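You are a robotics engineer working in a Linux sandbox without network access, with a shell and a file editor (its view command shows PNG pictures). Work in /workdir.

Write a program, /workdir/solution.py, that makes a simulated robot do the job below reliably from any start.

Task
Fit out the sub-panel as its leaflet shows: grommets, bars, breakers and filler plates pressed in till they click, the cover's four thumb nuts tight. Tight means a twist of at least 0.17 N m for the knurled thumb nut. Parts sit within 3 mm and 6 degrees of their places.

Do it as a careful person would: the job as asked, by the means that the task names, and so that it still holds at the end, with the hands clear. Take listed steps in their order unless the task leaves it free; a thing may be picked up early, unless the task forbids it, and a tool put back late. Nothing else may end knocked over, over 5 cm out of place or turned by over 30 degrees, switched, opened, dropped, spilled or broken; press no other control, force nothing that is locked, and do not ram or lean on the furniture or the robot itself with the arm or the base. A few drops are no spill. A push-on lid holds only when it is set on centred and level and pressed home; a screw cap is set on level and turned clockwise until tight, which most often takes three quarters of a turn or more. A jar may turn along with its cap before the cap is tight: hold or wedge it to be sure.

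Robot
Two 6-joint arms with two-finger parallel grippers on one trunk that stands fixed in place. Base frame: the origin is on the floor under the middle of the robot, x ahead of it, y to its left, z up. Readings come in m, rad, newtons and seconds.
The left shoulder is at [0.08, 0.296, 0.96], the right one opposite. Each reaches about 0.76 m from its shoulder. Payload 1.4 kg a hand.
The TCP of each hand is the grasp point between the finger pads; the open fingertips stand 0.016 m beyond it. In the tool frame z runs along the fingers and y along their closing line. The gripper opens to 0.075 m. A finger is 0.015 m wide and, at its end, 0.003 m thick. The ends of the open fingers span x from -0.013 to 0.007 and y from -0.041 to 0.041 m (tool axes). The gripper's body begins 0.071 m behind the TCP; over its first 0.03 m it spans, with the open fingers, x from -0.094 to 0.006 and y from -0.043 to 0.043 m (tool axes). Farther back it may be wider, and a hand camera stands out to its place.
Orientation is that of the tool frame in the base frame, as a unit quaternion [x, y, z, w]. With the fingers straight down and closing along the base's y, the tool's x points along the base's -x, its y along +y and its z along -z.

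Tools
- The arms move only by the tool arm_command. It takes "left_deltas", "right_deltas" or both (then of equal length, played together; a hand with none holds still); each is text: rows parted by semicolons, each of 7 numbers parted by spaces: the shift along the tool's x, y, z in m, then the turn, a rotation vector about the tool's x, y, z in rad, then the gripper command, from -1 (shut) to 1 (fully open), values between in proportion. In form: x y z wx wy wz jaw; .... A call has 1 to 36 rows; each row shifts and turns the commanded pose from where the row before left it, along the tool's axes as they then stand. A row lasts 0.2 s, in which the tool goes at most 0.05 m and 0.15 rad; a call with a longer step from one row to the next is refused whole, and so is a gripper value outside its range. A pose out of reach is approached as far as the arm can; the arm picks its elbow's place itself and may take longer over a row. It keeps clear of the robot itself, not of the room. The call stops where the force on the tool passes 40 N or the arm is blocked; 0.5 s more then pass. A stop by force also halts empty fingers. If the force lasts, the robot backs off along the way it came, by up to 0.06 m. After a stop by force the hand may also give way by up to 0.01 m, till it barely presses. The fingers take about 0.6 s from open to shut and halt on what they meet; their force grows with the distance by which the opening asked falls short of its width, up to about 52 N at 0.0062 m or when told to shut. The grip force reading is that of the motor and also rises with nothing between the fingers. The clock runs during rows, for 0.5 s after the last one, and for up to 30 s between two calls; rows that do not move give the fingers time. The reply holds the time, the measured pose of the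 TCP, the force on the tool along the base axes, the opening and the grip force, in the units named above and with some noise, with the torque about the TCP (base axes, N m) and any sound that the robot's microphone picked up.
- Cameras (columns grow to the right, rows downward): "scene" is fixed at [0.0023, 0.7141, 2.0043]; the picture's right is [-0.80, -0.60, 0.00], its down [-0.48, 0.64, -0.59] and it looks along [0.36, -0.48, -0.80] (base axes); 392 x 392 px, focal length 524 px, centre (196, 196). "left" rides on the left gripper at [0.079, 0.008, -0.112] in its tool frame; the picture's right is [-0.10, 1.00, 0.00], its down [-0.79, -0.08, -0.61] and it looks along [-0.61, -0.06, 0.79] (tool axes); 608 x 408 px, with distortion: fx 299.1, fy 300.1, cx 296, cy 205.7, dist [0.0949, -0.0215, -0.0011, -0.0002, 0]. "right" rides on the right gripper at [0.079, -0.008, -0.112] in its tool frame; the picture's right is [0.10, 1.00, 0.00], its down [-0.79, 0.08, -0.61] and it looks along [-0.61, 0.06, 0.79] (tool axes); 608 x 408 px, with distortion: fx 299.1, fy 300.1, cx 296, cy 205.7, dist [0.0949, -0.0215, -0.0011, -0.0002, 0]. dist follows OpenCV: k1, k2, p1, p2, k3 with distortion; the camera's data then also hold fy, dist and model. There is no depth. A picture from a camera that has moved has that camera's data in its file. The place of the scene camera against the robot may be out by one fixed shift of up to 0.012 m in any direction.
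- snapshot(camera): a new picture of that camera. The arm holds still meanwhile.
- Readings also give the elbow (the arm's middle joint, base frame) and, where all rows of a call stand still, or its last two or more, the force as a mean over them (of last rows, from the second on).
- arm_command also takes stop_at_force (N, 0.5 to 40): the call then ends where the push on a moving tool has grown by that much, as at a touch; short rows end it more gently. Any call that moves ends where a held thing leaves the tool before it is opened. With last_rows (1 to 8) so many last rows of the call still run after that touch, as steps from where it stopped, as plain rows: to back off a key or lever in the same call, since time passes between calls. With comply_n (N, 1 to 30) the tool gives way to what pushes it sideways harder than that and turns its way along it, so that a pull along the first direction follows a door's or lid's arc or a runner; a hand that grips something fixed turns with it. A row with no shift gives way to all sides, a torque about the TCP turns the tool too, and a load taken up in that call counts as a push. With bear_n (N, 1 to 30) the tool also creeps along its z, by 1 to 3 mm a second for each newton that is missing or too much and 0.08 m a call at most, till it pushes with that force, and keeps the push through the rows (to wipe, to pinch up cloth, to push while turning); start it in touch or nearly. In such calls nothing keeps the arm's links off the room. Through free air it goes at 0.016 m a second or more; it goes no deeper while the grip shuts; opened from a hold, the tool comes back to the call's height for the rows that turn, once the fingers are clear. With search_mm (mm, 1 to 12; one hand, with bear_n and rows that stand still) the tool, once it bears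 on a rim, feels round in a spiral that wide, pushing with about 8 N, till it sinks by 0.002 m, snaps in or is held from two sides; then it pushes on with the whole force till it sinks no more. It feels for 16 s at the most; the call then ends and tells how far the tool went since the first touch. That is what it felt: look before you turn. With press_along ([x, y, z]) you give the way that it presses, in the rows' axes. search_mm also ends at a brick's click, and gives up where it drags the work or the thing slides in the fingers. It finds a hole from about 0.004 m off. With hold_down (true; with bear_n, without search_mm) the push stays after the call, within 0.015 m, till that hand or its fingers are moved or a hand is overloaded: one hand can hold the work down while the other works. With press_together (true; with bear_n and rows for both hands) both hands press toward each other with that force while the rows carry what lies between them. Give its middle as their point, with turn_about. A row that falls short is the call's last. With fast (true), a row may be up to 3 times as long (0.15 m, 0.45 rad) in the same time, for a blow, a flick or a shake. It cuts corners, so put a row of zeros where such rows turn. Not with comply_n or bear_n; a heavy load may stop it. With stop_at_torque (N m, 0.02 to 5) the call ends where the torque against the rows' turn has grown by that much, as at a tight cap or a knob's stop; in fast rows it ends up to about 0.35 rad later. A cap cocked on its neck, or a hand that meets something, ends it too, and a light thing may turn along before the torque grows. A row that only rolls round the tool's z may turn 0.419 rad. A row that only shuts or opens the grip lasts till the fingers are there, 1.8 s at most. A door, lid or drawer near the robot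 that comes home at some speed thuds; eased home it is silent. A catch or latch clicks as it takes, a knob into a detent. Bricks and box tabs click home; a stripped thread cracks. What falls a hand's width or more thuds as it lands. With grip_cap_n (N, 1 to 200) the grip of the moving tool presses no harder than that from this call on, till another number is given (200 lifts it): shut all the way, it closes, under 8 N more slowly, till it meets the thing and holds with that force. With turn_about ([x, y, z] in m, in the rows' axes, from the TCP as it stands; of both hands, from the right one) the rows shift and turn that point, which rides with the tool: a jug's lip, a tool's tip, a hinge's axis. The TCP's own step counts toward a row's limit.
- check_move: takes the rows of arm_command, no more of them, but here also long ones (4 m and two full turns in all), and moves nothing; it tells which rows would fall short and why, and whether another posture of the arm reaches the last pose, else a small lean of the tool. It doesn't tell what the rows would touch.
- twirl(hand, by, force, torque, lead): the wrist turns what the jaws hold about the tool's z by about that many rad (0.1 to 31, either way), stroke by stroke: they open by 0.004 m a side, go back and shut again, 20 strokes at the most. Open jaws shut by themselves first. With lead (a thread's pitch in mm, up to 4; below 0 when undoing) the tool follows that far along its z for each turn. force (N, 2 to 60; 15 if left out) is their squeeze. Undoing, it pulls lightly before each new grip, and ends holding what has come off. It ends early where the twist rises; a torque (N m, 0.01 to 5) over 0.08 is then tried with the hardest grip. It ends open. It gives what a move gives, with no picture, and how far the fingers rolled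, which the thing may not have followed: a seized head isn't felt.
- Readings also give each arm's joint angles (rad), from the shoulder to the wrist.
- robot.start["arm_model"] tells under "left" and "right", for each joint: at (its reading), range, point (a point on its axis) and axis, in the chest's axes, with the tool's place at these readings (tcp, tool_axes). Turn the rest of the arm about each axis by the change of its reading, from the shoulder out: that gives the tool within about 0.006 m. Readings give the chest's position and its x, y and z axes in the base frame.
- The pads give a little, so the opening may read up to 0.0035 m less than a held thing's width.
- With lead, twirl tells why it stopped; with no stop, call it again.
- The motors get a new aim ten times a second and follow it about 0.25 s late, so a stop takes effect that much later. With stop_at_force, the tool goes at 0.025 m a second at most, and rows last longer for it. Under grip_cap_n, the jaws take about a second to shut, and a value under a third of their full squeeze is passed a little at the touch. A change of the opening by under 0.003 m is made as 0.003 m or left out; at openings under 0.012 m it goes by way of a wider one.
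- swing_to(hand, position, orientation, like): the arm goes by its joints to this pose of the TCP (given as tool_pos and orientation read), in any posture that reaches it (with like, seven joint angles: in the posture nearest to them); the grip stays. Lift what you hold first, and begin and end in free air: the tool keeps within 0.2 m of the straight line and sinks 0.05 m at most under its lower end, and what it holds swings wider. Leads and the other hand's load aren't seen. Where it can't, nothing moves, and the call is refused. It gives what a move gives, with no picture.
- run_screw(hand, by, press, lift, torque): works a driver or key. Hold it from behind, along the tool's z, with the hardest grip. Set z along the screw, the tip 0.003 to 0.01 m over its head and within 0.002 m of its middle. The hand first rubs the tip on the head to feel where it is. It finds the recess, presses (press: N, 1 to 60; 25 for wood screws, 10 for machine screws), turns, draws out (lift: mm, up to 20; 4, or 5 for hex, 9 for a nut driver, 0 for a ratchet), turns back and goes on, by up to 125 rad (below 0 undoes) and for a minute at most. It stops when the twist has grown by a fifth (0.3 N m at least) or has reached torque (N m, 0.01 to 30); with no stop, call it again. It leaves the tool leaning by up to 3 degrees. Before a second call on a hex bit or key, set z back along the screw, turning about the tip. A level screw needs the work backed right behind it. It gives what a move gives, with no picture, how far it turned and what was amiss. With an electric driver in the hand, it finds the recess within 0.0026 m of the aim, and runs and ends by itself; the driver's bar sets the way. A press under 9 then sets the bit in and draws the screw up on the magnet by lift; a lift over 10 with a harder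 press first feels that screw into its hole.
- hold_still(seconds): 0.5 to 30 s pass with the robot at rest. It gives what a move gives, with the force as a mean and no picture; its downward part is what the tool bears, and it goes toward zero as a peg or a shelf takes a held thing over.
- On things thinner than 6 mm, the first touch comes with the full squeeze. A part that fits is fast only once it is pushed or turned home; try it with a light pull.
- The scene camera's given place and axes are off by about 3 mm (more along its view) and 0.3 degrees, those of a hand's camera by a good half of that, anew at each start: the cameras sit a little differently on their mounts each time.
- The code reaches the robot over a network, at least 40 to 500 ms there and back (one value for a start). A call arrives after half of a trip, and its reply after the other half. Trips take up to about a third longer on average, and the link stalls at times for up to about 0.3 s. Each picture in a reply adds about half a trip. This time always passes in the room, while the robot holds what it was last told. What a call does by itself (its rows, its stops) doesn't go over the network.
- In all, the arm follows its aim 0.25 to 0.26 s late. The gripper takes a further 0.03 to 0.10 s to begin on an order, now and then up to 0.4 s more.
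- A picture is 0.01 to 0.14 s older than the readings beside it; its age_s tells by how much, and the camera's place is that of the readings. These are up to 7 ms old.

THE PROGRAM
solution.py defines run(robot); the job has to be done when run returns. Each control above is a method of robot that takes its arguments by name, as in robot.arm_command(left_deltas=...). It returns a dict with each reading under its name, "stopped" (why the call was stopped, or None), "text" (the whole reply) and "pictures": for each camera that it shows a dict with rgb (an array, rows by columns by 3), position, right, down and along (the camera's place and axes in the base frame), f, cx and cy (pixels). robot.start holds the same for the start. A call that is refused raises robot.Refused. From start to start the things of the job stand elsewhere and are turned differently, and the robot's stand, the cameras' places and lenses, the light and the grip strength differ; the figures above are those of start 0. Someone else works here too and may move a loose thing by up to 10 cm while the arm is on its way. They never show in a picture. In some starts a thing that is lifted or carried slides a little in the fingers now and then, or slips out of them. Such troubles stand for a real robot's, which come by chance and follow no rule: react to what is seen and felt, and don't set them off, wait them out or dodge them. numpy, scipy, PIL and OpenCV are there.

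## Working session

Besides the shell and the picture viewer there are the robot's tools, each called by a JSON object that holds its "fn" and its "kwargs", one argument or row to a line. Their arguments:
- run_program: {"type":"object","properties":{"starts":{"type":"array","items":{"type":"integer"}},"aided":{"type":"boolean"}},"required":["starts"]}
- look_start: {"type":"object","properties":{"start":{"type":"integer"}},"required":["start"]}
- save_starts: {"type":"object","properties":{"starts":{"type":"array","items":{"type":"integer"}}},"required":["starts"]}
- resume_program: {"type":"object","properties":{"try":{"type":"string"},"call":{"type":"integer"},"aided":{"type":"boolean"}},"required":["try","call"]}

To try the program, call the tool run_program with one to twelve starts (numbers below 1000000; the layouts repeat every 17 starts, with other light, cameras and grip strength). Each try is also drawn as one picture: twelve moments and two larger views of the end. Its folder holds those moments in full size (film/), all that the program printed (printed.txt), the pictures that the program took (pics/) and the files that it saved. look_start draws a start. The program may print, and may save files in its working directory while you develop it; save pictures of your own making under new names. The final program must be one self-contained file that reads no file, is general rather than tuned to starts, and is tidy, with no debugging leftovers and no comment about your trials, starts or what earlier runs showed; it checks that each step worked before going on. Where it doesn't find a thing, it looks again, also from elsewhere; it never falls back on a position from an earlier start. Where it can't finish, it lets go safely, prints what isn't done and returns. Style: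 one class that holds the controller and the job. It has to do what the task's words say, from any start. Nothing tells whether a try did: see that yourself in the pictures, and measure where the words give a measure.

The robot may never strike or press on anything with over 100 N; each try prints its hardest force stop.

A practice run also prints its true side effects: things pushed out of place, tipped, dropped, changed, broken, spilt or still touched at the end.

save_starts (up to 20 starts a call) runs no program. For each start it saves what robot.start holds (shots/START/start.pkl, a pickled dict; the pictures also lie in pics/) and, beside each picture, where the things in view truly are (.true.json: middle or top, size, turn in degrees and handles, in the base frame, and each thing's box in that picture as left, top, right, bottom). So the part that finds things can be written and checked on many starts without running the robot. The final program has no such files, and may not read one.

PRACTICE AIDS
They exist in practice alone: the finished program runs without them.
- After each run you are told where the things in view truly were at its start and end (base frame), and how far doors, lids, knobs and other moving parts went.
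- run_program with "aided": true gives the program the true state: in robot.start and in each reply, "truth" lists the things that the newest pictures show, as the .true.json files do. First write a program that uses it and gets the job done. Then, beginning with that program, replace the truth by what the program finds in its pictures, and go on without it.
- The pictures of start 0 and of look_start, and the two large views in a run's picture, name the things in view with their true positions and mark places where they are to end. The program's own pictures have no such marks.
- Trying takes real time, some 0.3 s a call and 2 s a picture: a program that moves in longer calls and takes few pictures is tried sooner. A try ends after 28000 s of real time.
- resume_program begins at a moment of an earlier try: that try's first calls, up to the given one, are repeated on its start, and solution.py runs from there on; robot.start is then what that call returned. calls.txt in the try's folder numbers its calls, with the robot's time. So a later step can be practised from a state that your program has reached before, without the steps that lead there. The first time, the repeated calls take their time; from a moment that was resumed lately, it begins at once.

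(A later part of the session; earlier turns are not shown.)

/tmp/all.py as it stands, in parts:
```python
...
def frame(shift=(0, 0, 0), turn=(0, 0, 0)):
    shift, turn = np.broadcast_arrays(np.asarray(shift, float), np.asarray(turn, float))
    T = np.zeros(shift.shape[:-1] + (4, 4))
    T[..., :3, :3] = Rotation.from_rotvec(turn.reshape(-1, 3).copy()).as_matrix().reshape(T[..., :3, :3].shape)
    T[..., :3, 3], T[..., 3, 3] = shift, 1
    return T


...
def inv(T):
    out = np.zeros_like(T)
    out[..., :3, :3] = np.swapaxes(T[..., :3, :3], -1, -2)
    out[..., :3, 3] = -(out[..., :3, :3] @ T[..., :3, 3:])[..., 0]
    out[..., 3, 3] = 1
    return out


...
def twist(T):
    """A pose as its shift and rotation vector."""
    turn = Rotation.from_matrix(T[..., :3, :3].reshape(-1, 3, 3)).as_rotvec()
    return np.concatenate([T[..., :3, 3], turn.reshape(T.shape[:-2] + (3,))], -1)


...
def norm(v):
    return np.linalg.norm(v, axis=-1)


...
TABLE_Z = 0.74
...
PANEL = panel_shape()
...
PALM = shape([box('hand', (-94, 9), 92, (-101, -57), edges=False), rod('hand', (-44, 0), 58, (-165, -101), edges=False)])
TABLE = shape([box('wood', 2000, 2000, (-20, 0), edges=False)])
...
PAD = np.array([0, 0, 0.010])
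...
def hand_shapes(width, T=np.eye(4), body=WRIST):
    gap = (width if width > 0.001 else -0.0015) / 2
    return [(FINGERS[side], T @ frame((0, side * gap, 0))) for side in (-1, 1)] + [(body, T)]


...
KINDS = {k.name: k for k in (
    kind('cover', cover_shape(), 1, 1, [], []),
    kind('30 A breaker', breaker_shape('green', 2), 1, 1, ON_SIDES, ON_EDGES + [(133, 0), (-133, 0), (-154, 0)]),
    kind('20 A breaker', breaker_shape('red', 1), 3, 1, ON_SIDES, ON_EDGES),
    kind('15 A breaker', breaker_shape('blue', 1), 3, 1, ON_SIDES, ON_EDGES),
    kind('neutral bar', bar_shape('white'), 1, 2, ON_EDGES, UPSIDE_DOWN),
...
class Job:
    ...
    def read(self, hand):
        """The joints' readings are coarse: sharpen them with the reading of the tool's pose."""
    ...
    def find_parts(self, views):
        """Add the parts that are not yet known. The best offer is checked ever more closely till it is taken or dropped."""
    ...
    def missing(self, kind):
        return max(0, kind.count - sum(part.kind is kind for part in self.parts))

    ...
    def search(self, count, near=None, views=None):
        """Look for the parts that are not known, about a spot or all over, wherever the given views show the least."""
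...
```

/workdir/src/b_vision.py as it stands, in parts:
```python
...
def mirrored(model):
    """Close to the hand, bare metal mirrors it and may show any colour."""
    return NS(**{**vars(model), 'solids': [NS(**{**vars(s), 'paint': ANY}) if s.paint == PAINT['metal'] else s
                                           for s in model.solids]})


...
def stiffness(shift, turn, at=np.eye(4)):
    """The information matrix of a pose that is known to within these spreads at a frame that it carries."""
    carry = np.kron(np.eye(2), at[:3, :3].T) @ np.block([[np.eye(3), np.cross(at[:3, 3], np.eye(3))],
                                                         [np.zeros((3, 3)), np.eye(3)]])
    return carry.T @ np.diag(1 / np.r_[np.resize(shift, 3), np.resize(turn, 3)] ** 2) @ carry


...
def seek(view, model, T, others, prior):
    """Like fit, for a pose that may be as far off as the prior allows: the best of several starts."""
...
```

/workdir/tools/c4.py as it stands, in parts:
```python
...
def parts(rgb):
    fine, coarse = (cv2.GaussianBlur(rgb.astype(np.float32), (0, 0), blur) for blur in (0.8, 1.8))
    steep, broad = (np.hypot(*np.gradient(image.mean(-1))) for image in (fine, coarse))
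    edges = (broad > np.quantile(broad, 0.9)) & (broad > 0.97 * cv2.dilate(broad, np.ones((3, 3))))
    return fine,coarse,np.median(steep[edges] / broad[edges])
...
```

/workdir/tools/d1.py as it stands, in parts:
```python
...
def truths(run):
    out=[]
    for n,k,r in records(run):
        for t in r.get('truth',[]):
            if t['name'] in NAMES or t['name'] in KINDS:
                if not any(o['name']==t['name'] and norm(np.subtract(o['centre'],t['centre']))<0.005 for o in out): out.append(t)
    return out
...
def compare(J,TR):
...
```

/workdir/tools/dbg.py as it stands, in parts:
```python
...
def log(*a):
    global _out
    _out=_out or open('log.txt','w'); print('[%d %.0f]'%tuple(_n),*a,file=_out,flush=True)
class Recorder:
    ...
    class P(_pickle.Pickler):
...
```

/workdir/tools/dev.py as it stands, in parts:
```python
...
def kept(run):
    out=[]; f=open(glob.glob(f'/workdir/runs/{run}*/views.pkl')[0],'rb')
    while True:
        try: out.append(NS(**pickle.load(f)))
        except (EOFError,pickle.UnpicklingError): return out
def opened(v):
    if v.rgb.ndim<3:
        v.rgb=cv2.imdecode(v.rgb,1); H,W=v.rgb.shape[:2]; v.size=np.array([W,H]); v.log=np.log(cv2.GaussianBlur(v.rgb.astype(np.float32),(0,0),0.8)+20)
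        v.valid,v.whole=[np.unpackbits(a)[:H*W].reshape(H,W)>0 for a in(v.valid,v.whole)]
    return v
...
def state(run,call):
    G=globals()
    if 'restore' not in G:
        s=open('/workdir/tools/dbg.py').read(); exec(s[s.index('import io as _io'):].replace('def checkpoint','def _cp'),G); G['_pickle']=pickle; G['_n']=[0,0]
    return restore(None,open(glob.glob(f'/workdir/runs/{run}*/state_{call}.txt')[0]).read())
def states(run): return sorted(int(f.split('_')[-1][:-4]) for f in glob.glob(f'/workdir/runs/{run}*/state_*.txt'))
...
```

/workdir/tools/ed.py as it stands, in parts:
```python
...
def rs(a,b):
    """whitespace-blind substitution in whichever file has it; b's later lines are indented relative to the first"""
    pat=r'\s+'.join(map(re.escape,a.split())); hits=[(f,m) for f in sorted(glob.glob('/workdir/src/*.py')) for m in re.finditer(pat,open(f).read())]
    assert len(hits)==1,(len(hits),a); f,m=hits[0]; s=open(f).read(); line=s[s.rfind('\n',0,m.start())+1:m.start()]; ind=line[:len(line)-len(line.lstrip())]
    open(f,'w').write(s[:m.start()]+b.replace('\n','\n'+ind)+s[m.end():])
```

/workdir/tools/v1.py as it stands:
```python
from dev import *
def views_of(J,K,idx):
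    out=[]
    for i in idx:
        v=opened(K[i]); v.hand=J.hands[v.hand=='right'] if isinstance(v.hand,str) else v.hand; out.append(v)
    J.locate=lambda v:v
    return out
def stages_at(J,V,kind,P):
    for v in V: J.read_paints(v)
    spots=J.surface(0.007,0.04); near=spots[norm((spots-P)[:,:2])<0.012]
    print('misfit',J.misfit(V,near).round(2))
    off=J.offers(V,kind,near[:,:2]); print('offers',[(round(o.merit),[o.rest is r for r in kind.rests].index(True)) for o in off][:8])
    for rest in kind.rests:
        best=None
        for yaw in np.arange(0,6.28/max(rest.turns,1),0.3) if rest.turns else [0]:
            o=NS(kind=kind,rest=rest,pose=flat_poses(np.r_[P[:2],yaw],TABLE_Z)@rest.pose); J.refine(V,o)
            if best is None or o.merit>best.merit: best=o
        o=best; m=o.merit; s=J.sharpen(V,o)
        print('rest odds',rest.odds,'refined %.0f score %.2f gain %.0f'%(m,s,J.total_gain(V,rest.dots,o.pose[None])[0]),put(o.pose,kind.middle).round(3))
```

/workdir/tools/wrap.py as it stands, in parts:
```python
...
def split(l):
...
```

View /tmp/m.png

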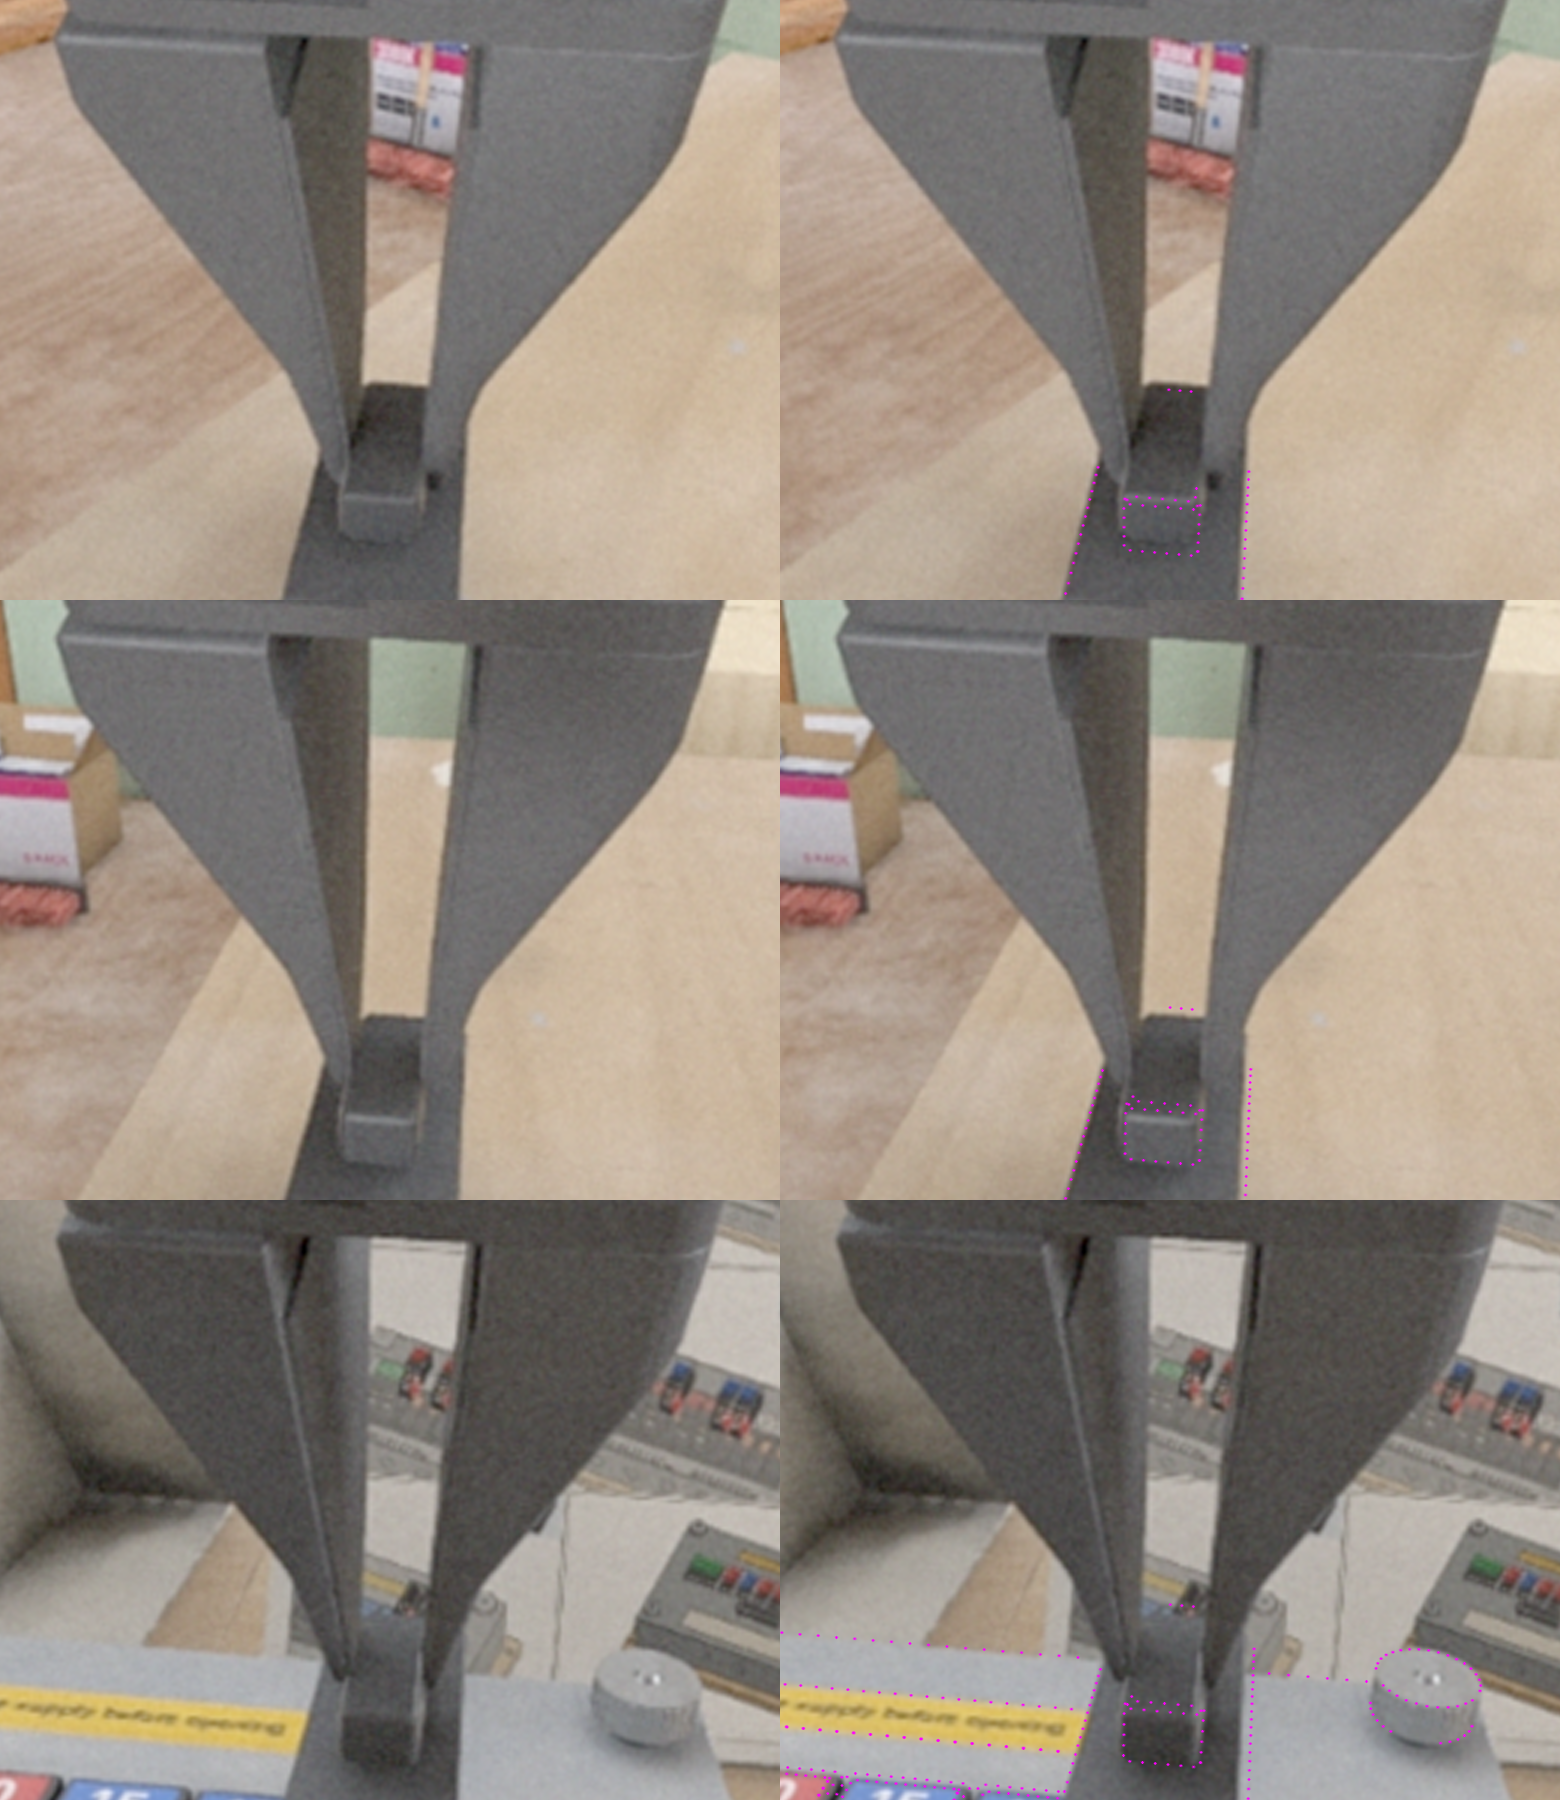

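```bash
cd /workdir; sed -n '/^def outline/,/^def edge_gains/p' src/b_vision.py; grep -n "^def " src/b_vision.py; grep -n "def keep" -A14 tools/dbg.py
```

```text
def outline(view, model, T, others=()):
    """The edge marks of a model that the camera can see, with the colour step expected across each."""
    m, R = model.marks, T[:3, :3]
    P = put(T, m[:, :3])
    front_a, front_b = (m[:, 6:9] @ R.T * P).sum(1) < 0, (m[:, 9:] @ R.T * P).sum(1) < 0
    smooth = (m[:, 6:9] * m[:, 9:]).sum(1) > 0.85
    uv = pixels(view, P)
    inside = (P[:, Z] > 0.02) & (uv > 3).all(1) & (uv < view.size - 4).all(1)
    idx = np.flatnonzero(np.where(smooth, front_a != front_b, front_a | front_b) & inside)
    idx = idx[view.valid[uv[idx, 1].astype(int), uv[idx, 0].astype(int)]]
    P, uv = P[idx], uv[idx]
    along = pixels(view, P + m[idx, 3:6] @ R.T * 1e-3) - uv
    span = norm(along) + 1e-9
    normal = along[:, ::-1] * (-1, 1) / span[:, None]
    hit = cast([(model, T), *others], rays_at(view, np.vstack([uv + normal * d for d in (-0.15, 0.15, -2, 2)])))
    thing, owner, depth, paint, face = (a.reshape(4, len(idx), *a.shape[1:])
                                        for a in (hit.thing, hit.solid, hit.depth, hit.paint, hit.normal))
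    before = depth < P[:, Z] - 0.002
    own = ((thing[:2] == 0) & (owner[:2] == model.owner[idx]) & (np.abs(depth[:2] - P[:, Z]) < 0.002)).any(0)
    covered = before[:2].any(0) | ((thing[2:] != 0) & before[2:]).any(0)
    differs = (paint[2] != paint[3]) | ((face[2] * face[3]).sum(1) < 0.8) | (np.abs(depth[2] - depth[3]) > 0.012)
    clean = (paint[0] == paint[2]) & (paint[1] == paint[3])
    keep = own & ~covered & differs & clean & (span > 0.25e-3 * view.f / P[:, Z])
    step = np.where((paint[2:] >= 0).all(0)[:, None], TINT[paint[3]] - TINT[paint[2]], 0) @ OPPONENT.T
    vague = (paint[2:] == ANY).any(0)
    return NS(idx=idx[keep], pts=m[idx[keep], :3], normal=normal[keep], step=step[keep], vague=vague[keep])


def matches(view, marks, uv, reach):
    """For each mark: how far across its edge the picture's edge lies, and how sure that is.

    A lens blurs light, not its logarithm, so each profile is bent back; it keeps its span."""
    t = np.arange(-reach - 1.5, reach + 1.6, 0.5)
    profile = sample(view.log, uv[:, None] + marks.normal[:, None] * t[:, None])
    span = np.ptp(profile, axis=1, keepdims=True) + 1e-3
    profile = np.exp(1.4 * (profile - profile.max(1, keepdims=True))) * span / -np.expm1(-1.4 * span) @ OPPONENT.T
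    slope, t = profile[:, 2:] - profile[:, :-2], t[1:-1]
    size = norm(marks.step)[:, None]
    signed = np.maximum((slope * (marks.step / (size + 1e-9))[:, None]).sum(2), 0)
    r = np.where(size > 0.45, signed, np.where(marks.vague[:, None], norm(slope), np.abs(slope[..., 0])))
    peak = (r[:, 1:-1] >= r[:, :-2]) & (r[:, 1:-1] > r[:, 2:])
    merit = peak * np.sqrt(r[:, 1:-1]) * np.exp(-0.5 * (t[1:-1] / (0.8 * reach)) ** 2)
    k, found = merit.argmax(1) + 1, merit.max(1) > 0
    a, b, c = (r[np.arange(len(k)), k + d] for d in (-1, 0, 1))
    offset = t[k] + 0.25 * (a - c) / np.minimum(a - 2 * b + c, -1e-6)
    return found * offset, found * b ** 2 / (b ** 2 + 0.04 ** 2)


def jacobian(view, T, marks):
    """Pixels across each edge per small shift and turn of the model in its own axes."""
    P = put(T, marks.pts)
    g = np.c_[marks.normal, -(marks.normal * P[:, :2]).sum(1) / P[:, Z]] * (view.f / P[:, 2:]) @ T[:3, :3]
    return np.c_[g, np.cross(marks.pts, g)]


def fit(view, model, T, others=(), prior=None, reaches=(8, 5, 3, 2, 1.5), centre=None):
    """Draw a model's pose in the camera's frame onto the picture's edges; None if too little of it shows."""
    prior = stiffness(0.02, 0.2) if prior is None else prior
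    back = inv(T if centre is None else centre)
    for reach in reaches:
        marks = outline(view, model, T, others)
        if len(marks.idx) < 10:
            return None
        for _ in range(3):
            offset, sure = matches(view, marks, pixels(view, put(T, marks.pts)), reach)
            J, away, d = jacobian(view, T, marks), twist(back @ T), np.zeros(6)
            for scale in (reach, reach / 2, reach / 3):
                w = sure / (1 + ((offset - J @ d) / scale) ** 2) ** 2 / 4
                info = J.T @ (J * w[:, None])
                d = np.linalg.solve(info + prior, J.T @ (w * offset) - prior @ away)
            T = T @ untwist(d)
    good = sure * np.exp(-0.5 * ((offset - J @ d) / 0.7) ** 2)
    return NS(T=T, info=info, score=good.mean(), count=len(good), marks=marks, good=good)


def stiffness(shift, turn, at=np.eye(4)):
    """The information matrix of a pose that is known to within these spreads at a frame that it carries."""
    carry = np.kron(np.eye(2), at[:3, :3].T) @ np.block([[np.eye(3), np.cross(at[:3, 3], np.eye(3))],
                                                         [np.zeros((3, 3)), np.eye(3)]])
    return carry.T @ np.diag(1 / np.r_[np.resize(shift, 3), np.resize(turn, 3)] ** 2) @ carry


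# Lightness, warmth and greenness of each paint against the table's wood, and their spreads.
LOOKS = dict(wood=((-0.05, 0, 0), (0.22, 0.06, 0.015)), board=((-0.34, 0.12, 0.02), (0.2, 0.07, 0.017)),
             steel=((-0.1, -0.33, -0.025), (0.34, 0.08, 0.013)), black=((-0.55, -0.32, -0.022), (0.42, 0.1, 0.013)),
             hole=((-1.3, 0.1, -0.01), (0.25, 0.15, 0.035)), copper=((-0.1, 0.35, -0.06), (0.35, 0.18, 0.035)),
             white=((0.42, -0.28, -0.013), (0.3, 0.07, 0.012)), metal=((0.2, -0.33, -0.02), (0.28, 0.07, 0.012)),
             green=((-0.45, -0.33, 0.33), (0.5, 0.14, 0.12)), red=((-0.2, 0.42, -0.35), (0.45, 0.26, 0.11)),
             blue=((-0.15, -0.97, -0.08), (0.4, 0.25, 0.035)), brass=((0, 0.37, 0.16), (0.4, 0.12, 0.05)),
             yellow=((0, 0.55, 0.23), (0.27, 0.22, 0.08)), hand=((-0.8, -0.2, -0.02), (0.25, 0.09, 0.015)))
COARSE = 2


def coarse_pixels(view):
    return grid(np.arange(0, view.size[1], COARSE), np.arange(0, view.size[0], COARSE))[:, ::-1].astype(float)


def tones(view):
    """Lightness, warmth and greenness of each pixel of a coarse grid."""
    return view.log[::COARSE, ::COARSE] @ np.array([[1 / 3, 1, -0.5], [1 / 3, 0, 1], [1 / 3, -1, -0.5]])


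def wood_tone(views, usual=None):
    """The commonest warm tone where the views look onto the table, or the commonest one near a usual tone."""
    seen = []
    for view in views:
        rays = rays_at(view, coarse_pixels(view)) @ view.pose[:3, :3].T
        spot = view.pose[:3, 3] + rays * ((TABLE_Z - view.pose[Z, 3]) / np.minimum(rays[:, 2:], -1e-3))
        near = (np.abs(spot[:, :2] - (0.42, 0)) < (0.24, 0.55)).all(1) & view.valid[::COARSE, ::COARSE].ravel()
        seen.append(tones(view).reshape(-1, 3)[near])
    seen = np.vstack(seen)
    wood = start = np.quantile(seen, (0.6, 0.85, 0.5), axis=0).diagonal() if usual is None else usual
    for spread in ((1, 0.08, 0.012), (1, 0.06, 0.012), (0.5, 0.06, 0.012), (0.4, 0.05, 0.012), (0.3, 0.05, 0.012)):
        w = np.exp(-0.5 * (((seen - wood) / spread) ** 2).sum(1))
        wood = (w @ seen + 200 * start) / (w.sum() + 200)
    return wood


def rate_paints(view):
    """How well each paint suits each pixel of a coarse grid; the table sets the white balance, and glare has no hue."""
    features = (tones(view) - wood_tone([view], view.hand.wood)).astype(np.float32)
    trust = np.where(view.log[::COARSE, ::COARSE].max(-1, keepdims=True) > np.log(268), np.float32((1, 0.2, 0.01)), 1)
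    suits = np.stack([-2.5 * np.log1p((trust * ((features - mean) / spread) ** 2).sum(-1) / 4) - 0.3 * np.log(spread.prod())
                      for mean, spread in np.array([LOOKS[name] for name in PAINTS], np.float32)], -1)
    return np.maximum(suits - suits.max(-1, keepdims=True), -4).astype(np.float16)


def speckles(model, count):
    """Points spread over a model's open surface: place, normal, paint and the area that each stands for."""
    random, rows = np.random.default_rng(0), []
    areas = [norm(np.cross(s.faces[:, 1] - s.faces[:, 0], s.faces[:, 2] - s.faces[:, 0])) / 2 for s in model.solids]
    worth = [4 if s.paint in COLOURS else 1 for s in model.solids]
    for s, area, k in zip(model.solids, areas, worth):
        n = int(np.ceil(count * k * area.sum() / sum(a.sum() for a in areas)))
        which = np.searchsorted(np.cumsum(area) / area.sum(), (np.arange(n) + 0.5) / n)
        pts = np.einsum('nk,nki->ni', random.dirichlet((1, 1, 1), n), s.faces[which])
        above = pts + s.normals[which] * 4e-4
        free = np.all([(above @ o.planes[:, :3].T + o.planes[:, 3]).max(1) > 0 for o in model.solids], 0)
        rows.append(np.c_[pts, s.normals[which], np.full(n, s.paint), np.full(n, area.sum() / n)][free])
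    return np.vstack(rows)


def explain(view, scene, afresh=True):
    """Note on a view's coarse grid the depth of the known things (shape, pose) and how well their paints suit it."""
    size = view.suits.shape[:2]
    if afresh:
        view.depth, view.known = np.float32(9) * view.valid[::COARSE, ::COARSE], view.suits[..., 0].astype(np.float32)
        view.depth[[0, -1]] = view.depth[:, [0, -1]] = 0
    for model, T in scene:
        T = inv(view.pose) @ T
        corners = put(T, model.corners)
        uv = pixels(view, corners) / COARSE if corners[:, Z].min() > 0.01 else np.array([(0, 0), view.size])
        (u0, v0), (u1, v1) = (np.clip(limit, 0, size[::-1]).astype(int) for limit in (uv.min(0), uv.max(0) + 2))
        v, u = grid(np.arange(v0, v1), np.arange(u0, u1)).T
        hit = cast([(model, T)], rays_at(view, np.c_[u, v] * COARSE))
        near = (hit.thing >= 0) & (hit.depth < view.depth[v, u])
        v, u = v[near], u[near]
        view.depth[v, u], view.known[v, u] = hit.depth[near], view.suits[v, u, hit.paint[near]]


def exact_gain(view, model, pose):
    """How much better a view is explained with one more thing in it."""
    trial = NS(**{**vars(view), 'depth': view.depth.copy(), 'known': view.known.copy()})
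    explain(trial, [(model, pose)], afresh=False)
    return (trial.known - view.known).sum()


def gains(view, dots, poses):
    """For each pose: how much better the picture is explained with the thing there, and the pixels seen."""
    T = (inv(view.pose) @ poses).astype(np.float32)
    dots = dots.astype(np.float32)
    P = T[:, :3, :3] @ dots[:, :3].T + T[:, :3, 3:]
    facing = -(np.einsum('nji,nj->ni', T[:, :3, :3], T[:, :3, 3]) @ dots[:, 3:6].T + (dots[:, :3] * dots[:, 3:6]).sum(1))
    depth = np.maximum(P[:, Z], 0.01)
    u, v = (((P[:, i] / depth * view.f + view.centre[i]) / COARSE + 0.5).clip(0, view.depth.shape[1 - i] - 1).astype(int)
            for i in (X, Y))
    area = np.maximum(facing, 0) * dots[:, 7] * view.f ** 2 / depth ** 3 * (depth < view.depth[v, u] + 0.003)
    return (area * (view.suits[v, u, dots[:, 6].astype(int)] - view.known[v, u])).sum(1), area.sum(1)


def edge_gains(view, marks, poses, blur):
13:def solid(paint, corners, step=2.5, edges=True):
31:def box(paint, x, y, z, foot=0, top=0, **options):
38:def rod(paint, at, diameter, span, axis=Z, sides=16, **options):
45:def shape(solids):
52:def mirrored(model):
58:def shell(solids, spacing):
69:def gaps(things, pts, far=0.02):
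88:def cast(scene, rays):
112:def develop(picture):
127:def pixels(view, P):
131:def rays_at(view, uv):
135:def sample(image, uv):
142:def outline(view, model, T, others=()):
170:def matches(view, marks, uv, reach):
190:def jacobian(view, T, marks):
197:def fit(view, model, T, others=(), prior=None, reaches=(8, 5, 3, 2, 1.5), centre=None):
217:def stiffness(shift, turn, at=np.eye(4)):
235:def coarse_pixels(view):
239:def tones(view):
244:def wood_tone(views, usual=None):
260:def rate_paints(view):
269:def speckles(model, count):
284:def explain(view, scene, afresh=True):
302:def exact_gain(view, model, pose):
309:def gains(view, dots, poses):
322:def edge_gains(view, marks, poses, blur):
332:def stray_edges(view, things):
345:def aspects(view, model):
352:def edge_votes(view, edges, marks, ways, shows, poses):
367:def seek(view, model, T, others, prior):
10:    def keep(s,name,k,r):
11-        _pickle.dump((name,k,{a:({c:{x:y for x,y in p.items() if x!='rgb'} for c,p in b.items()} if a=='pictures' else b) for a,b in r.items()}),s.f); s.f.flush()
12-        _n[1]=r.get('time',_n[1])
13-    def __getattr__(s,name):
14-        def call(**k):
15-            if _n[1]>6000: raise SystemError('out of time')
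16-            r=getattr(s.r,name)(**k); _n[0]+=1; s.keep(name,k,r); return r
17-        return call
18-_views=[]
19:def keep(J,view,tag):
20-    name=lambda p:p.kind.name
21-    _pickle.dump(dict(call=_n[0],tag=tag,hand=view.hand.name,pose=view.pose,f=view.f,centre=view.centre,rgb=cv2.imencode('.png',view.rgb)[1],valid=np.packbits(view.valid),whole=np.packbits(view.whole),panel=J.panel,
22-        parts=[(name(p),p.pose) for p in J.parts],mount=J.camera_mount(view.hand),hands=[(h.name,J.tool(h),h.width,[i for i,p in enumerate(J.parts) if p is h.held]) for h in J.hands]),open('views.pkl','ab'))
23-    log('   view',len(_views),tag); _views.append(0)
24-import io as _io, base64 as _b64, zlib as _zlib
25-def _statics():
26-    out={}
27-    for n,k in KINDS.items():
28-        out['k'+n]=k
29-        for i,r in enumerate(k.rests): out['r%d'%i+n]=r
30-    for i,t in enumerate(LEAFLET): out['t%d'%i]=t
31-    return out
32-def checkpoint(J,tag=''):
33-    ids={id(v):k for k,v in _statics().items()}
```

```bash
cd /workdir; sed -n '/^def seek/,$p' src/b_vision.py; sed -n '/^def mirrored/,/^def shell/p' src/b_vision.py; cat > tools/v2.py <<'EOF'
from dev import *
def held_case(v):
    opened(v)
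    n,T,w,held=[h for h in v.hands if h[0]==v.hand][0]
    if not held: return None
    name,pose=v.parts[held[0]]
    b=inv(v.pose); others=hand_shapes(w,inv(v.mount),PALM)+[(TABLE,b@frame((0,0,TABLE_Z))),(PANEL,b@v.panel)]+[(KINDS[n].model,b@P) for i,(n,P) in enumerate(v.parts) if i!=held[0] and norm(P[:3,3]-pose[:3,3])<0.25]
    return NS(v=v,name=name,tool=inv(pose)@T,others=others,T=T,w=w)
def try_fit(c,shift,turn,tool=None):
    tool=c.tool if tool is None else tool
    f=seek(c.v,mirrored(KINDS[c.name].model),inv(tool@c.v.mount),c.others,stiffness(shift,turn,tool@frame(PAD)))
    if f: f.d=twist(inv(tool@frame(PAD))@inv(c.v.mount@f.T)@frame(PAD))*1000
    return f
EOF
tools/r <<'EOF'
from v2 import *
K=kept('047_start102')
for i in (137,142):
    c=held_case(K[i]); print(i,c.w,twist(c.tool).round(3))
    for sh,tu in (((0.0015,0.0004,0.0015),(0.01,0.012,0.01)),((0.0015,0.001,0.0015),(0.01,0.012,0.01)),((0.0015,0.001,0.0015),(0.03,0.012,0.03)),((0.005,0.001,0.005),(0.03,0.02,0.03))):
        f=try_fit(c,sh,tu); print('  %.2f'%f.score,f.count,f.d.round(1))
EOF
```

```text
def seek(view, model, T, others, prior):
    """Like fit, for a pose that may be as far off as the prior allows: the best of several starts."""
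    marks, random = outline(view, model, T, others), np.random.default_rng(0)
    if len(marks.idx) < 10:
        return None
    spread = np.linalg.cholesky(np.linalg.inv(prior))
    draws = random.normal(size=(1500, 6))
    for blur, size in ((3, 0.3), (2, 0.12), (1.2, 0)):
        merit = edge_gains(view, marks, T @ untwist(draws @ spread.T), blur) - 0.002 * (draws ** 2).sum(1)
        spots, best = pixels(view, put(T @ untwist(draws @ spread.T), marks.pts[::len(marks.pts) // 8])), []
        for _ in range(12 if size else 3):
            best.append(merit.argmax())
            merit[norm(spots - spots[best[-1]]).mean(1) < 1.2 * blur + 1] = -9
        draws = (draws[best][:, None] + size * random.normal(size=(len(best), 60 if size else 1, 6))).reshape(-1, 6)
    fits = [fit(view, model, start, others, prior, (4, 2.5, 1.5, 1.5), T)
            for start in [T, *(T @ untwist(draws @ spread.T))]]
    return max(filter(None, fits), key=lambda found: found.score * found.count ** 0.3, default=None)

def mirrored(model):
    """Close to the hand, bare metal mirrors it and may show any colour."""
    return NS(**{**vars(model), 'solids': [NS(**{**vars(s), 'paint': ANY}) if s.paint == PAINT['metal'] else s
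                                           for s in model.solids]})


def shell(solids, spacing):
137 0.0109 [ 0.    -0.004  0.029 -2.051  2.051  0.326]
  0.29 89 [ 1.1  0.   0.5 -0.  -1.7  0.1]
  0.66 92 [ 1.1 -1.4  0.5  1.4 -1.6 -1.8]
  0.67 91 [ 1.1 -1.3  0.4  9.9 -1.2 -7.1]
  0.67 91 [ 1.2 -1.3  0.3 10.5 -2.8 -7.3]
142 0.0106 [-0.    -0.004  0.03  -1.989  1.989  0.426]
  0.28 109 [-1.  -0.  -0.4 -0.1 -0.7 -0. ]
  0.68 110 [-0.9 -1.3 -0.8  0.9 -0.6 -0.8]
  0.67 110 [-0.8 -1.3 -0.9  7.3 -0.6 -2.5]
  0.69 109 [-0.6 -1.3 -1.6  9.8 -1.7 -3.6]
```

```bash
cd /workdir; ls runs/04[4-7]*/views.pkl; cat tools/par; cat > tools/v3.py <<'EOF'
from v2 import *
for run in sys.argv[1:]:
    K=kept(run); res={}
    for i,v in enumerate(K):
        if v.tag!='held': continue
        c=held_case(v)
        if not c: continue
        a=try_fit(c,(0.0015,0.0004,0.0015),(0.01,0.012,0.01)); b=try_fit(c,(0.0015,0.001,0.0015),(0.01,0.012,0.01))
        if a and b: res.setdefault(v.hand,[]).append((a.score,b.score,a.d[1],b.d[1]))
        K[i]=None
    for h,r in res.items():
        r=np.array(r); print(run,h,len(r),'score',r[:,:2].mean(0).round(2),'min',r[:,:2].min(0).round(2),'y tight %.2f sd %.2f loose %.2f sd %.2f'%(r[:,2].mean(),r[:,2].std(),r[:,3].mean(),r[:,3].std()),flush=True)
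EOF
cd tools; TO=570 ./par v3.py "047_start99 047_start100 047_start101 047_start102 044_start49 044_start50 044_start64" "047_start103 047_start104 047_start105 047_start106 044_start74 044_start76 044_start82"
```

```text
runs/044_start46/views.pkl
runs/044_start49/views.pkl
runs/044_start50/views.pkl
runs/044_start64/views.pkl
runs/044_start74/views.pkl
runs/044_start76/views.pkl
runs/044_start82/views.pkl
runs/044_start88/views.pkl
runs/047_start100/views.pkl
runs/047_start101/views.pkl
runs/047_start102/views.pkl
runs/047_start103/views.pkl
runs/047_start104/views.pkl
runs/047_start105/views.pkl
runs/047_start106/views.pkl
runs/047_start99/views.pkl
#!/bin/bash
# par script listA listB [args]
export OMP_NUM_THREADS=1 OPENBLAS_NUM_THREADS=1; cd /workdir/tools
timeout ${TO:-560} python3 -u $1 "$2" $4 $5 > /tmp/a.txt 2>&1 & timeout ${TO:-560} python3 -u $1 "$3" $4 $5 > /tmp/b.txt 2>&1; wait; cat /tmp/a.txt /tmp/b.txt
Traceback (most recent call last):
  File "/workdir/tools/v3.py", line 3, in <module>
    K=kept(run); res={}
  File "/workdir/tools/dev.py", line 47, in kept
    out=[]; f=open(glob.glob(f'/workdir/runs/{run}*/views.pkl')[0],'rb')
                   ~~~~~~~~~~~~~~~~~~~~~~~~~~~~~~~~~~~~~~~~~~~~^^^
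IndexError: list index out of range
Traceback (most recent call last):
  File "/workdir/tools/v3.py", line 3, in <module>
    K=kept(run); res={}
  File "/workdir/tools/dev.py", line 47, in kept
    out=[]; f=open(glob.glob(f'/workdir/runs/{run}*/views.pkl')[0],'rb')
                   ~~~~~~~~~~~~~~~~~~~~~~~~~~~~~~~~~~~~~~~~~~~~^^^
IndexError: list index out of range
```

```bash
cd /workdir/tools; sed -i 's/for run in sys.argv\[1:\]:/for run in sys.argv[1].split():/' v3.py; TO=570 ./par v3.py "047_start99 047_start100 047_start101 047_start102 044_start49 044_start50 044_start64" "047_start103 047_start104 047_start105 047_start106 044_start74 044_start76 044_start82"
```

```text
047_start99 left 21 score [0.7  0.72] min [0.46 0.5 ] y tight 0.30 sd 0.18 loose 0.47 sd 0.27
047_start99 right 8 score [0.69 0.75] min [0.56 0.67] y tight -0.32 sd 0.10 loose -0.52 sd 0.15
047_start100 left 19 score [0.59 0.61] min [0.2 0.2] y tight -0.26 sd 0.17 loose -0.43 sd 0.29
047_start100 right 9 score [0.7 0.7] min [0.47 0.47] y tight 0.02 sd 0.09 loose 0.05 sd 0.14
047_start101 left 15 score [0.63 0.67] min [0.45 0.54] y tight -0.24 sd 0.17 loose -0.40 sd 0.26
047_start101 right 9 score [0.71 0.71] min [0.59 0.59] y tight 0.00 sd 0.08 loose 0.00 sd 0.11
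047_start102 right 11 score [0.42 0.66] min [0.28 0.5 ] y tight -0.32 sd 0.50 loose -1.29 sd 0.34
047_start102 left 16 score [0.65 0.68] min [0.4  0.46] y tight -0.13 sd 0.18 loose -0.40 sd 0.33
044_start49 left 18 score [0.62 0.64] min [0.45 0.46] y tight 0.12 sd 0.12 loose 0.22 sd 0.18
044_start49 right 7 score [0.69 0.72] min [0.54 0.6 ] y tight -0.30 sd 0.14 loose -0.44 sd 0.11
044_start50 left 16 score [0.66 0.67] min [0.53 0.53] y tight 0.01 sd 0.14 loose 0.03 sd 0.24
044_start50 right 7 score [0.59 0.7 ] min [0.28 0.45] y tight -0.38 sd 0.28 loose -0.71 sd 0.20
044_start64 right 8 score [0.66 0.67] min [0.5  0.51] y tight 0.21 sd 0.11 loose 0.31 sd 0.14
044_start64 left 14 score [0.69 0.69] min [0.48 0.47] y tight -0.11 sd 0.16 loose -0.17 sd 0.24
047_start103 right 7 score [0.59 0.68] min [0.42 0.56] y tight -0.30 sd 0.17 loose -0.58 sd 0.13
047_start103 left 15 score [0.63 0.65] min [0.48 0.51] y tight 0.07 sd 0.12 loose 0.20 sd 0.31
047_start104 right 11 score [0.61 0.66] min [0.4 0.4] y tight 0.26 sd 0.08 loose 0.47 sd 0.10
047_start104 left 11 score [0.57 0.58] min [0.37 0.4 ] y tight 0.07 sd 0.16 loose 0.10 sd 0.26
047_start105 right 13 score [0.71 0.71] min [0.47 0.47] y tight 0.03 sd 0.09 loose 0.06 sd 0.14
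047_start105 left 11 score [0.56 0.58] min [0.47 0.48] y tight 0.17 sd 0.20 loose 0.26 sd 0.30
047_start106 left 21 score [0.61 0.62] min [0.36 0.38] y tight 0.03 sd 0.10 loose 0.08 sd 0.27
047_start106 right 5 score [0.72 0.76] min [0.67 0.69] y tight 0.35 sd 0.13 loose 0.52 sd 0.11
044_start74 left 15 score [0.67 0.68] min [0.4 0.4] y tight -0.01 sd 0.15 loose 0.02 sd 0.27
044_start74 right 7 score [0.58 0.6 ] min [0.21 0.21] y tight -0.23 sd 0.13 loose -0.35 sd 0.15
044_start76 left 19 score [0.6  0.64] min [0.41 0.46] y tight -0.21 sd 0.14 loose -0.41 sd 0.25
044_start76 right 7 score [0.7  0.71] min [0.56 0.56] y tight 0.16 sd 0.11 loose 0.24 sd 0.14
044_start82 right 8 score [0.71 0.72] min [0.65 0.66] y tight 0.14 sd 0.16 loose 0.20 sd 0.25
044_start82 left 14 score [0.6  0.65] min [0.25 0.27] y tight -0.32 sd 0.20 loose -0.59 sd 0.24
```

```bash
cd /workdir; cat > /tmp/h2.py <<'EOF'
import glob,re,numpy as np
H={}
for f in sorted(glob.glob('runs/04[2-7]_start*/log.txt')):
    kind=None; L=open(f).read().split('\n')
    for i,l in enumerate(L):
        m=re.search(r'\] pick (.*?) (left|right) depth',l)
        if m: kind=m.group(1)
        m=re.search(r'nudged (\[.*?\]) (\[.*?\]) \[.*\] (\S+)',l)
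        if m:
            h=float(m.group(3)); miss=np.array(m.group(2)[1:-1].split(),float)
            H.setdefault(kind,[]).append(h)
            if h<-2.5 or np.hypot(*miss)>7: 
                nxt=[x for x in L[i+1:i+6] if 'thrust' in x or 'RESULT' in x]
                print(f[5:-8],l.split(']')[0],kind,miss,h,[x.split(']',1)[1][:60] for x in nxt[-1:]])
for k,h in H.items(): print(k,len(h),np.percentile(h,[0,5,25,50,75,95]).round(1))
EOF
python3 /tmp/h2.py | cut -c1-170
```

```text
044_start46 [1131 3601 20 A breaker [-12.6   1.7] 2.9 []
044_start46 [1501 5000 15 A breaker [5.3 6.8] 32.6 []
044_start46 [1544 5078 15 A breaker [-5.8 -4.1] 31.6 []
044_start46 [1610 5264 15 A breaker [1.9 7.6] 32.8 []
044_start46 [1632 5304 15 A breaker [ 7.8 10.1] 31.3 []
044_start46 [1655 5345 15 A breaker [5.7 5. ] 31.2 []
044_start46 [1715 5550 15 A breaker [8.2 3.4] 31.5 []
044_start46 [1734 5587 15 A breaker [9.9 3.7] 31.2 []
047_start100 [1027 2562 20 A breaker [-7.8  2.8] 4.0 []
047_start102 [1946 3807 filler plate [-13.2  -2.3] -12.1 []
047_start102 [1956 3821 filler plate [-9.3 -1.9] -19.7 []
047_start102 [1963 3829 filler plate [-5.  -2.2] -17.9 ['    thrust 25 [ -0.8   4.1 -17.6] [ 0.8 -0.3  0.2] False']
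047_start102 [1973 3851 filler plate [ 1.3 -1.5] -14.2 ['    thrust 30 [  1.4   5.7 -18.2] [ 1.4 -0.5  0. ] False']
047_start102 [1984 3874 filler plate [-6.5 -0.2] -12.2 []
grommet 73 [-1.4 -0.4  1.   1.7  2.1  8. ]
30 A breaker 17 [-1.1 -0.7 -0.3  0.8  1.   2.3]
20 A breaker 48 [-1.6 -0.4  0.7  1.2  1.6  2.8]
15 A breaker 69 [-0.8 -0.2  0.8  1.6 31.2 32.5]
neutral bar 13 [0.2 0.6 1.5 1.9 2.7 3. ]
ground bar 14 [0.2 0.2 1.4 1.7 2.  3. ]
cover 14 [0.7 0.8 1.1 1.4 1.6 1.8]
thumb nut 75 [ 5.   5.8  6.4  7.1 12.2 17.7]
filler plate 39 [-19.7 -14.6   1.6   2.4   3.2   6.7]
```

```bash
cd /workdir; cat tools/ed.py; cat tools/d11.py; diff -rq src src_bak_045; ls runs | tail -3
```

```text
import glob
def path(k): return sorted(glob.glob(f'/workdir/src/{k}*.py'))[0]
def sub(k,a,b,n=1):
    f=path(k); s=open(f).read(); assert a in s,(f,a); open(f,'w').write(s.replace(a,b,n))
def cut(k,a,b,new):
    f=path(k); s=open(f).read(); i=s.index(a); j=s.index(b,i+1) if b else len(s); open(f,'w').write(s[:i]+new+s[j:])
import re
def rs(a,b):
    """whitespace-blind substitution in whichever file has it; b's later lines are indented relative to the first"""
    pat=r'\s+'.join(map(re.escape,a.split())); hits=[(f,m) for f in sorted(glob.glob('/workdir/src/*.py')) for m in re.finditer(pat,open(f).read())]
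    assert len(hits)==1,(len(hits),a); f,m=hits[0]; s=open(f).read(); line=s[s.rfind('\n',0,m.start())+1:m.start()]; ind=line[:len(line)-len(line.lstrip())]
    open(f,'w').write(s[:m.start()]+b.replace('\n','\n'+ind)+s[m.end():])
# detector test over all surveys (16 views), with the current calibration code
from c1 import *
from d1 import compare,tkind,NAMES
RUNS=[r.split('/')[-1] for p in('034','037','041') for r in sorted(glob.glob(f'/workdir/runs/{p}_*'))]
def truths(run,n):
    out=[];c=0
    for name,k,r in records(run):
        c+=name=='snapshot'
        if c>n: break
        for t in r.get('truth',[]):
            if (t['name'] in NAMES or t['name'] in KINDS) and not any(o['name']==t['name'] and norm(np.subtract(o['centre'],t['centre']))<0.005 for o in out): out.append(t)
    return out
def data(run,n=16):
    J,V=survey_views(run,n); f=f'/workdir/data/cal4_{run}_{n}.pkl'
    for h in J.hands: h.wood=wood_tone([v for v in V[:10] if v.hand is h])
    if os.path.exists(f): J.panel,J.hands[0].errors,J.hands[1].errors,TR=pickle.load(open(f,'rb'))
    else:
        J.survey_panel(V[:10])
        for v in V[10:]:
            c=len(J.sightings); J.check_panel(J.locate(v))
            if len(J.sightings)>c: J.calibrate()
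        TR=truths(run,n); pickle.dump((J.panel,J.hands[0].errors,J.hands[1].errors,TR),open(f,'wb'))
    for v in V: J.locate(v)
    return J,V,TR
if __name__=='__main__':
  for run in eval(sys.argv[1]):
    J,V,TR=data(run); t=time.time()
    J.find_parts(V); out,err=compare(J,TR)
    print(run[9:],'%.0fs'%(time.time()-t),len(J.parts),'/',len(TR),'err %.1f %.1f'%(np.mean(err),np.max(err)),*['%.2f/%.0f'%(min([p.score for p in J.parts if p.kind in f],default=0),min([p.merit for p in J.parts if p.kind in f],default=0)) for f in FAMILIES],[k.name for k in KINDS.values() if J.missing(k)] or '',flush=True)
    for o in out[:5]: print('    ',o)
Files src/f_motion.py and src_bak_045/f_motion.py differ
Files src/h_plan.py and src_bak_045/h_plan.py differ
Files src/i_act.py and src_bak_045/i_act.py differ
047_start106
047_start99
x035_s24
```

```bash
cd /workdir; cp -r src src_bak_047; cat > /tmp/e.py <<'EOF'
from ed import *
rs("prior = stiffness((shift, 0.0004, shift), (0.01, turn, 0.01), tool @ frame(PAD))","prior = stiffness((shift, min(shift, 0.001), shift), (0.01, turn, 0.01), tool @ frame(PAD))")
rs("if found and found.score > (best.score + 0.17 if best else 0):","if found and found.score > (max(best.score + 0.17, 0.5) if best else 0):")
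rs("patience = 120 * sum(self.missing(kind) for kind in family)","patience = 300 + 120 * sum(self.missing(kind) for kind in family)")
rs("if (best.merit > 0 and best.score > 0.42 and not twin","if ((best.merit > 0 or best.stage == 1) and best.score > 0.42 and not twin")
EOF
cd tools; PYTHONPATH=. python3 /tmp/e.py; grep -n "SEARCH\|found \|view " ../runs/047_start100/log.txt | sed -n 1,60p | cut -c1-110 | grep -v "found" | head -40; grep -n "SEARCH" ../runs/047_start103/log.txt | head -5 | cut -c1-150
```

```text
15:[24 41]    view 0 survey
16:[24 41]    view 1 survey
17:[24 41]    view 2 survey
18:[24 41]    view 3 survey
19:[24 41]    view 4 survey
20:[24 41]    view 5 survey
21:[24 41]    view 6 survey
22:[24 41]    view 7 survey
23:[24 41]    view 8 survey
24:[24 41]    view 9 survey
25:[24 41] SEARCH 6 None ['cover', '30 A breaker', '20 A breaker', '15 A breaker', 'neutral bar', 'ground bar'
28:[26 56]    view 10 search
31:[28 61]    view 11 search
34:[30 65]    view 12 search
39:[33 75]    view 13 search
44:[36 84]    view 14 search
47:[38 91]    view 15 search
73:[38 91] SEARCH 4 None ['20 A breaker', 'neutral bar']
78:[41 129]    view 16 search
81:[43 133]    view 17 search
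86:[46 141]    view 18 search
91:[49 149]    view 19 search
92:[49 149] SEARCH 4 None ['20 A breaker', 'neutral bar']
97:[52 176]    view 20 search
102:[55 186]    view 21 search
105:[57 190]    view 22 search
110:[60 198]    view 23 search
117:[62 224]    view 24 inspect
129:[69 234]    view 25 held
137:[71 242]    view 26 hover
152:[81 251]    view 27 hover
172:[94 271]    view 28 hover
207:[115 320]    view 29 inspect
224:[126 333]    view 30 held
232:[128 340]    view 31 hover
244:[137 349]    view 32 hover
278:[161 395]    view 33 hover
303:[176 426]    view 34 hover
319:[186 445]    view 35 hover
357:[209 488]    view 36 hover
11:[24 42] SEARCH 6 None ['cover', '30 A breaker', '20 A breaker', '15 A breaker', 'neutral bar', 'ground bar', 'filler plate', 'grommet', 'thumb nut'
54:[38 97] SEARCH 4 None ['grommet']
64:[47 144] SEARCH 4 None ['grommet']
140:[151 331] SEARCH 8 None ['grommet']
162:[171 386] SEARCH 12 None ['grommet', 'thumb nut']
```

```bash
cd /workdir/tools; sed -n '/^def compare/,/^if __name/p' d1.py | head -30; cat > v4.py <<'EOF'
from v1 import *
from d11 import truths,compare
for run in sys.argv[1].split():
    n=int(sys.argv[2]) if len(sys.argv)>2 else 16
    J=state(run,states(run)[0]); J=J[0] if isinstance(J,tuple) else J
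    K=kept(run)[:n]; K=[v for v in K if v.tag in('survey','search')]; V=views_of(J,K,range(len(K))); J.parts=[]; J.doubts=[]; J.mishaps=0
    TR=truths(run,len(K)); t=time.time()
    J.find_parts(V); out,err=compare(J,TR)
    print(run,'%.0fs'%(time.time()-t),len(J.parts),'/',len(TR),'err %.1f %.1f'%(np.mean(err),np.max(err)),[k.name for k in KINDS.values() if J.missing(k)] or '',flush=True)
    for o in out[:5]: print('    ',o)
EOF
TO=570 ./par v4.py "047_start100 047_start99 047_start101 047_start102" "047_start103 047_start104 047_start105 047_start106"
```

```text
def compare(J,TR):
    A=np.array([put(p.pose,p.kind.middle) for p in J.parts]); B=np.array([t['centre'] for t in TR]); M=np.eye(2); o=np.zeros(2)
    for it in range(3):
        d=norm((A[:,None,:2]@M+o)-B[None,:,:2]); j=d.argmin(0); ok=d.min(0)<0.025/(1+it*0.6); a,b=A[j[ok],:2],B[ok,:2]
        u,_,vt=np.linalg.svd((a-a.mean(0)).T@(b-b.mean(0))); M=u@vt; o=b.mean(0)-a.mean(0)@M
    out=[];err=[];good=set()
    for t,jj,dd in zip(TR,j,d.min(0)):
        p=J.parts[jj]; tilt=np.degrees(np.arccos(p.pose[2,2].clip(-1,1))); k=tkind(t)
        dy=(np.degrees(twist(p.pose)[5])-t['yaw']+180/max(1,k.turns))%(360/max(1,k.turns))-180/max(1,k.turns) if t['tilt']<5 and k.turns else 0
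        if dd>0.007 or p.kind is not k or abs(tilt-t['tilt'])>10 or abs(dy)>6: out.append(f"MISS {k.name} {t['centre']} t{t['tilt']:.0f} -> "+(f"{p.kind.name} d={dd*1000:.0f} t{tilt:.0f} dy{dy:.0f} sc {p.score:.2f}" if dd<0.02 else 'none'))
        else: err.append(dd*1000)
        if dd<0.02: good.add(jj)
    for i,p in enumerate(J.parts):
        if i not in good and sum(tkind(t) is p.kind for t in TR)==p.kind.count: out.append(f"EXTRA {p.kind.name} {put(p.pose,p.kind.middle).round(3)} {p.score:.2f} {p.merit:.0f}")
    J.align=(M,o)
    return out,err
if __name__=='__main__':
047_start100 111s 17 / 17 err 0.9 2.0 ['20 A breaker', 'neutral bar']
     MISS neutral bar [0.305, 0.282, 0.751] t0 -> none
     MISS 20 A breaker [0.509, 0.263, 0.777] t0 -> none
047_start99 108s 17 / 18 err 0.8 1.8 ['ground bar', 'filler plate']
     MISS ground bar [0.263, 0.281, 0.751] t0 -> none
     MISS filler plate [0.252, 0.157, 0.749] t0 -> none
047_start101 25s 19 / 19 err 1.0 2.1 
047_start102 30s 19 / 16 err 1.1 2.1 
047_start103 14s 19 / 18 err 0.9 2.0 
047_start104 40s 19 / 16 err 0.8 1.5 
047_start105 31s 19 / 18 err 1.0 2.6 
047_start106 34s 19 / 16 err 0.7 1.3 
```

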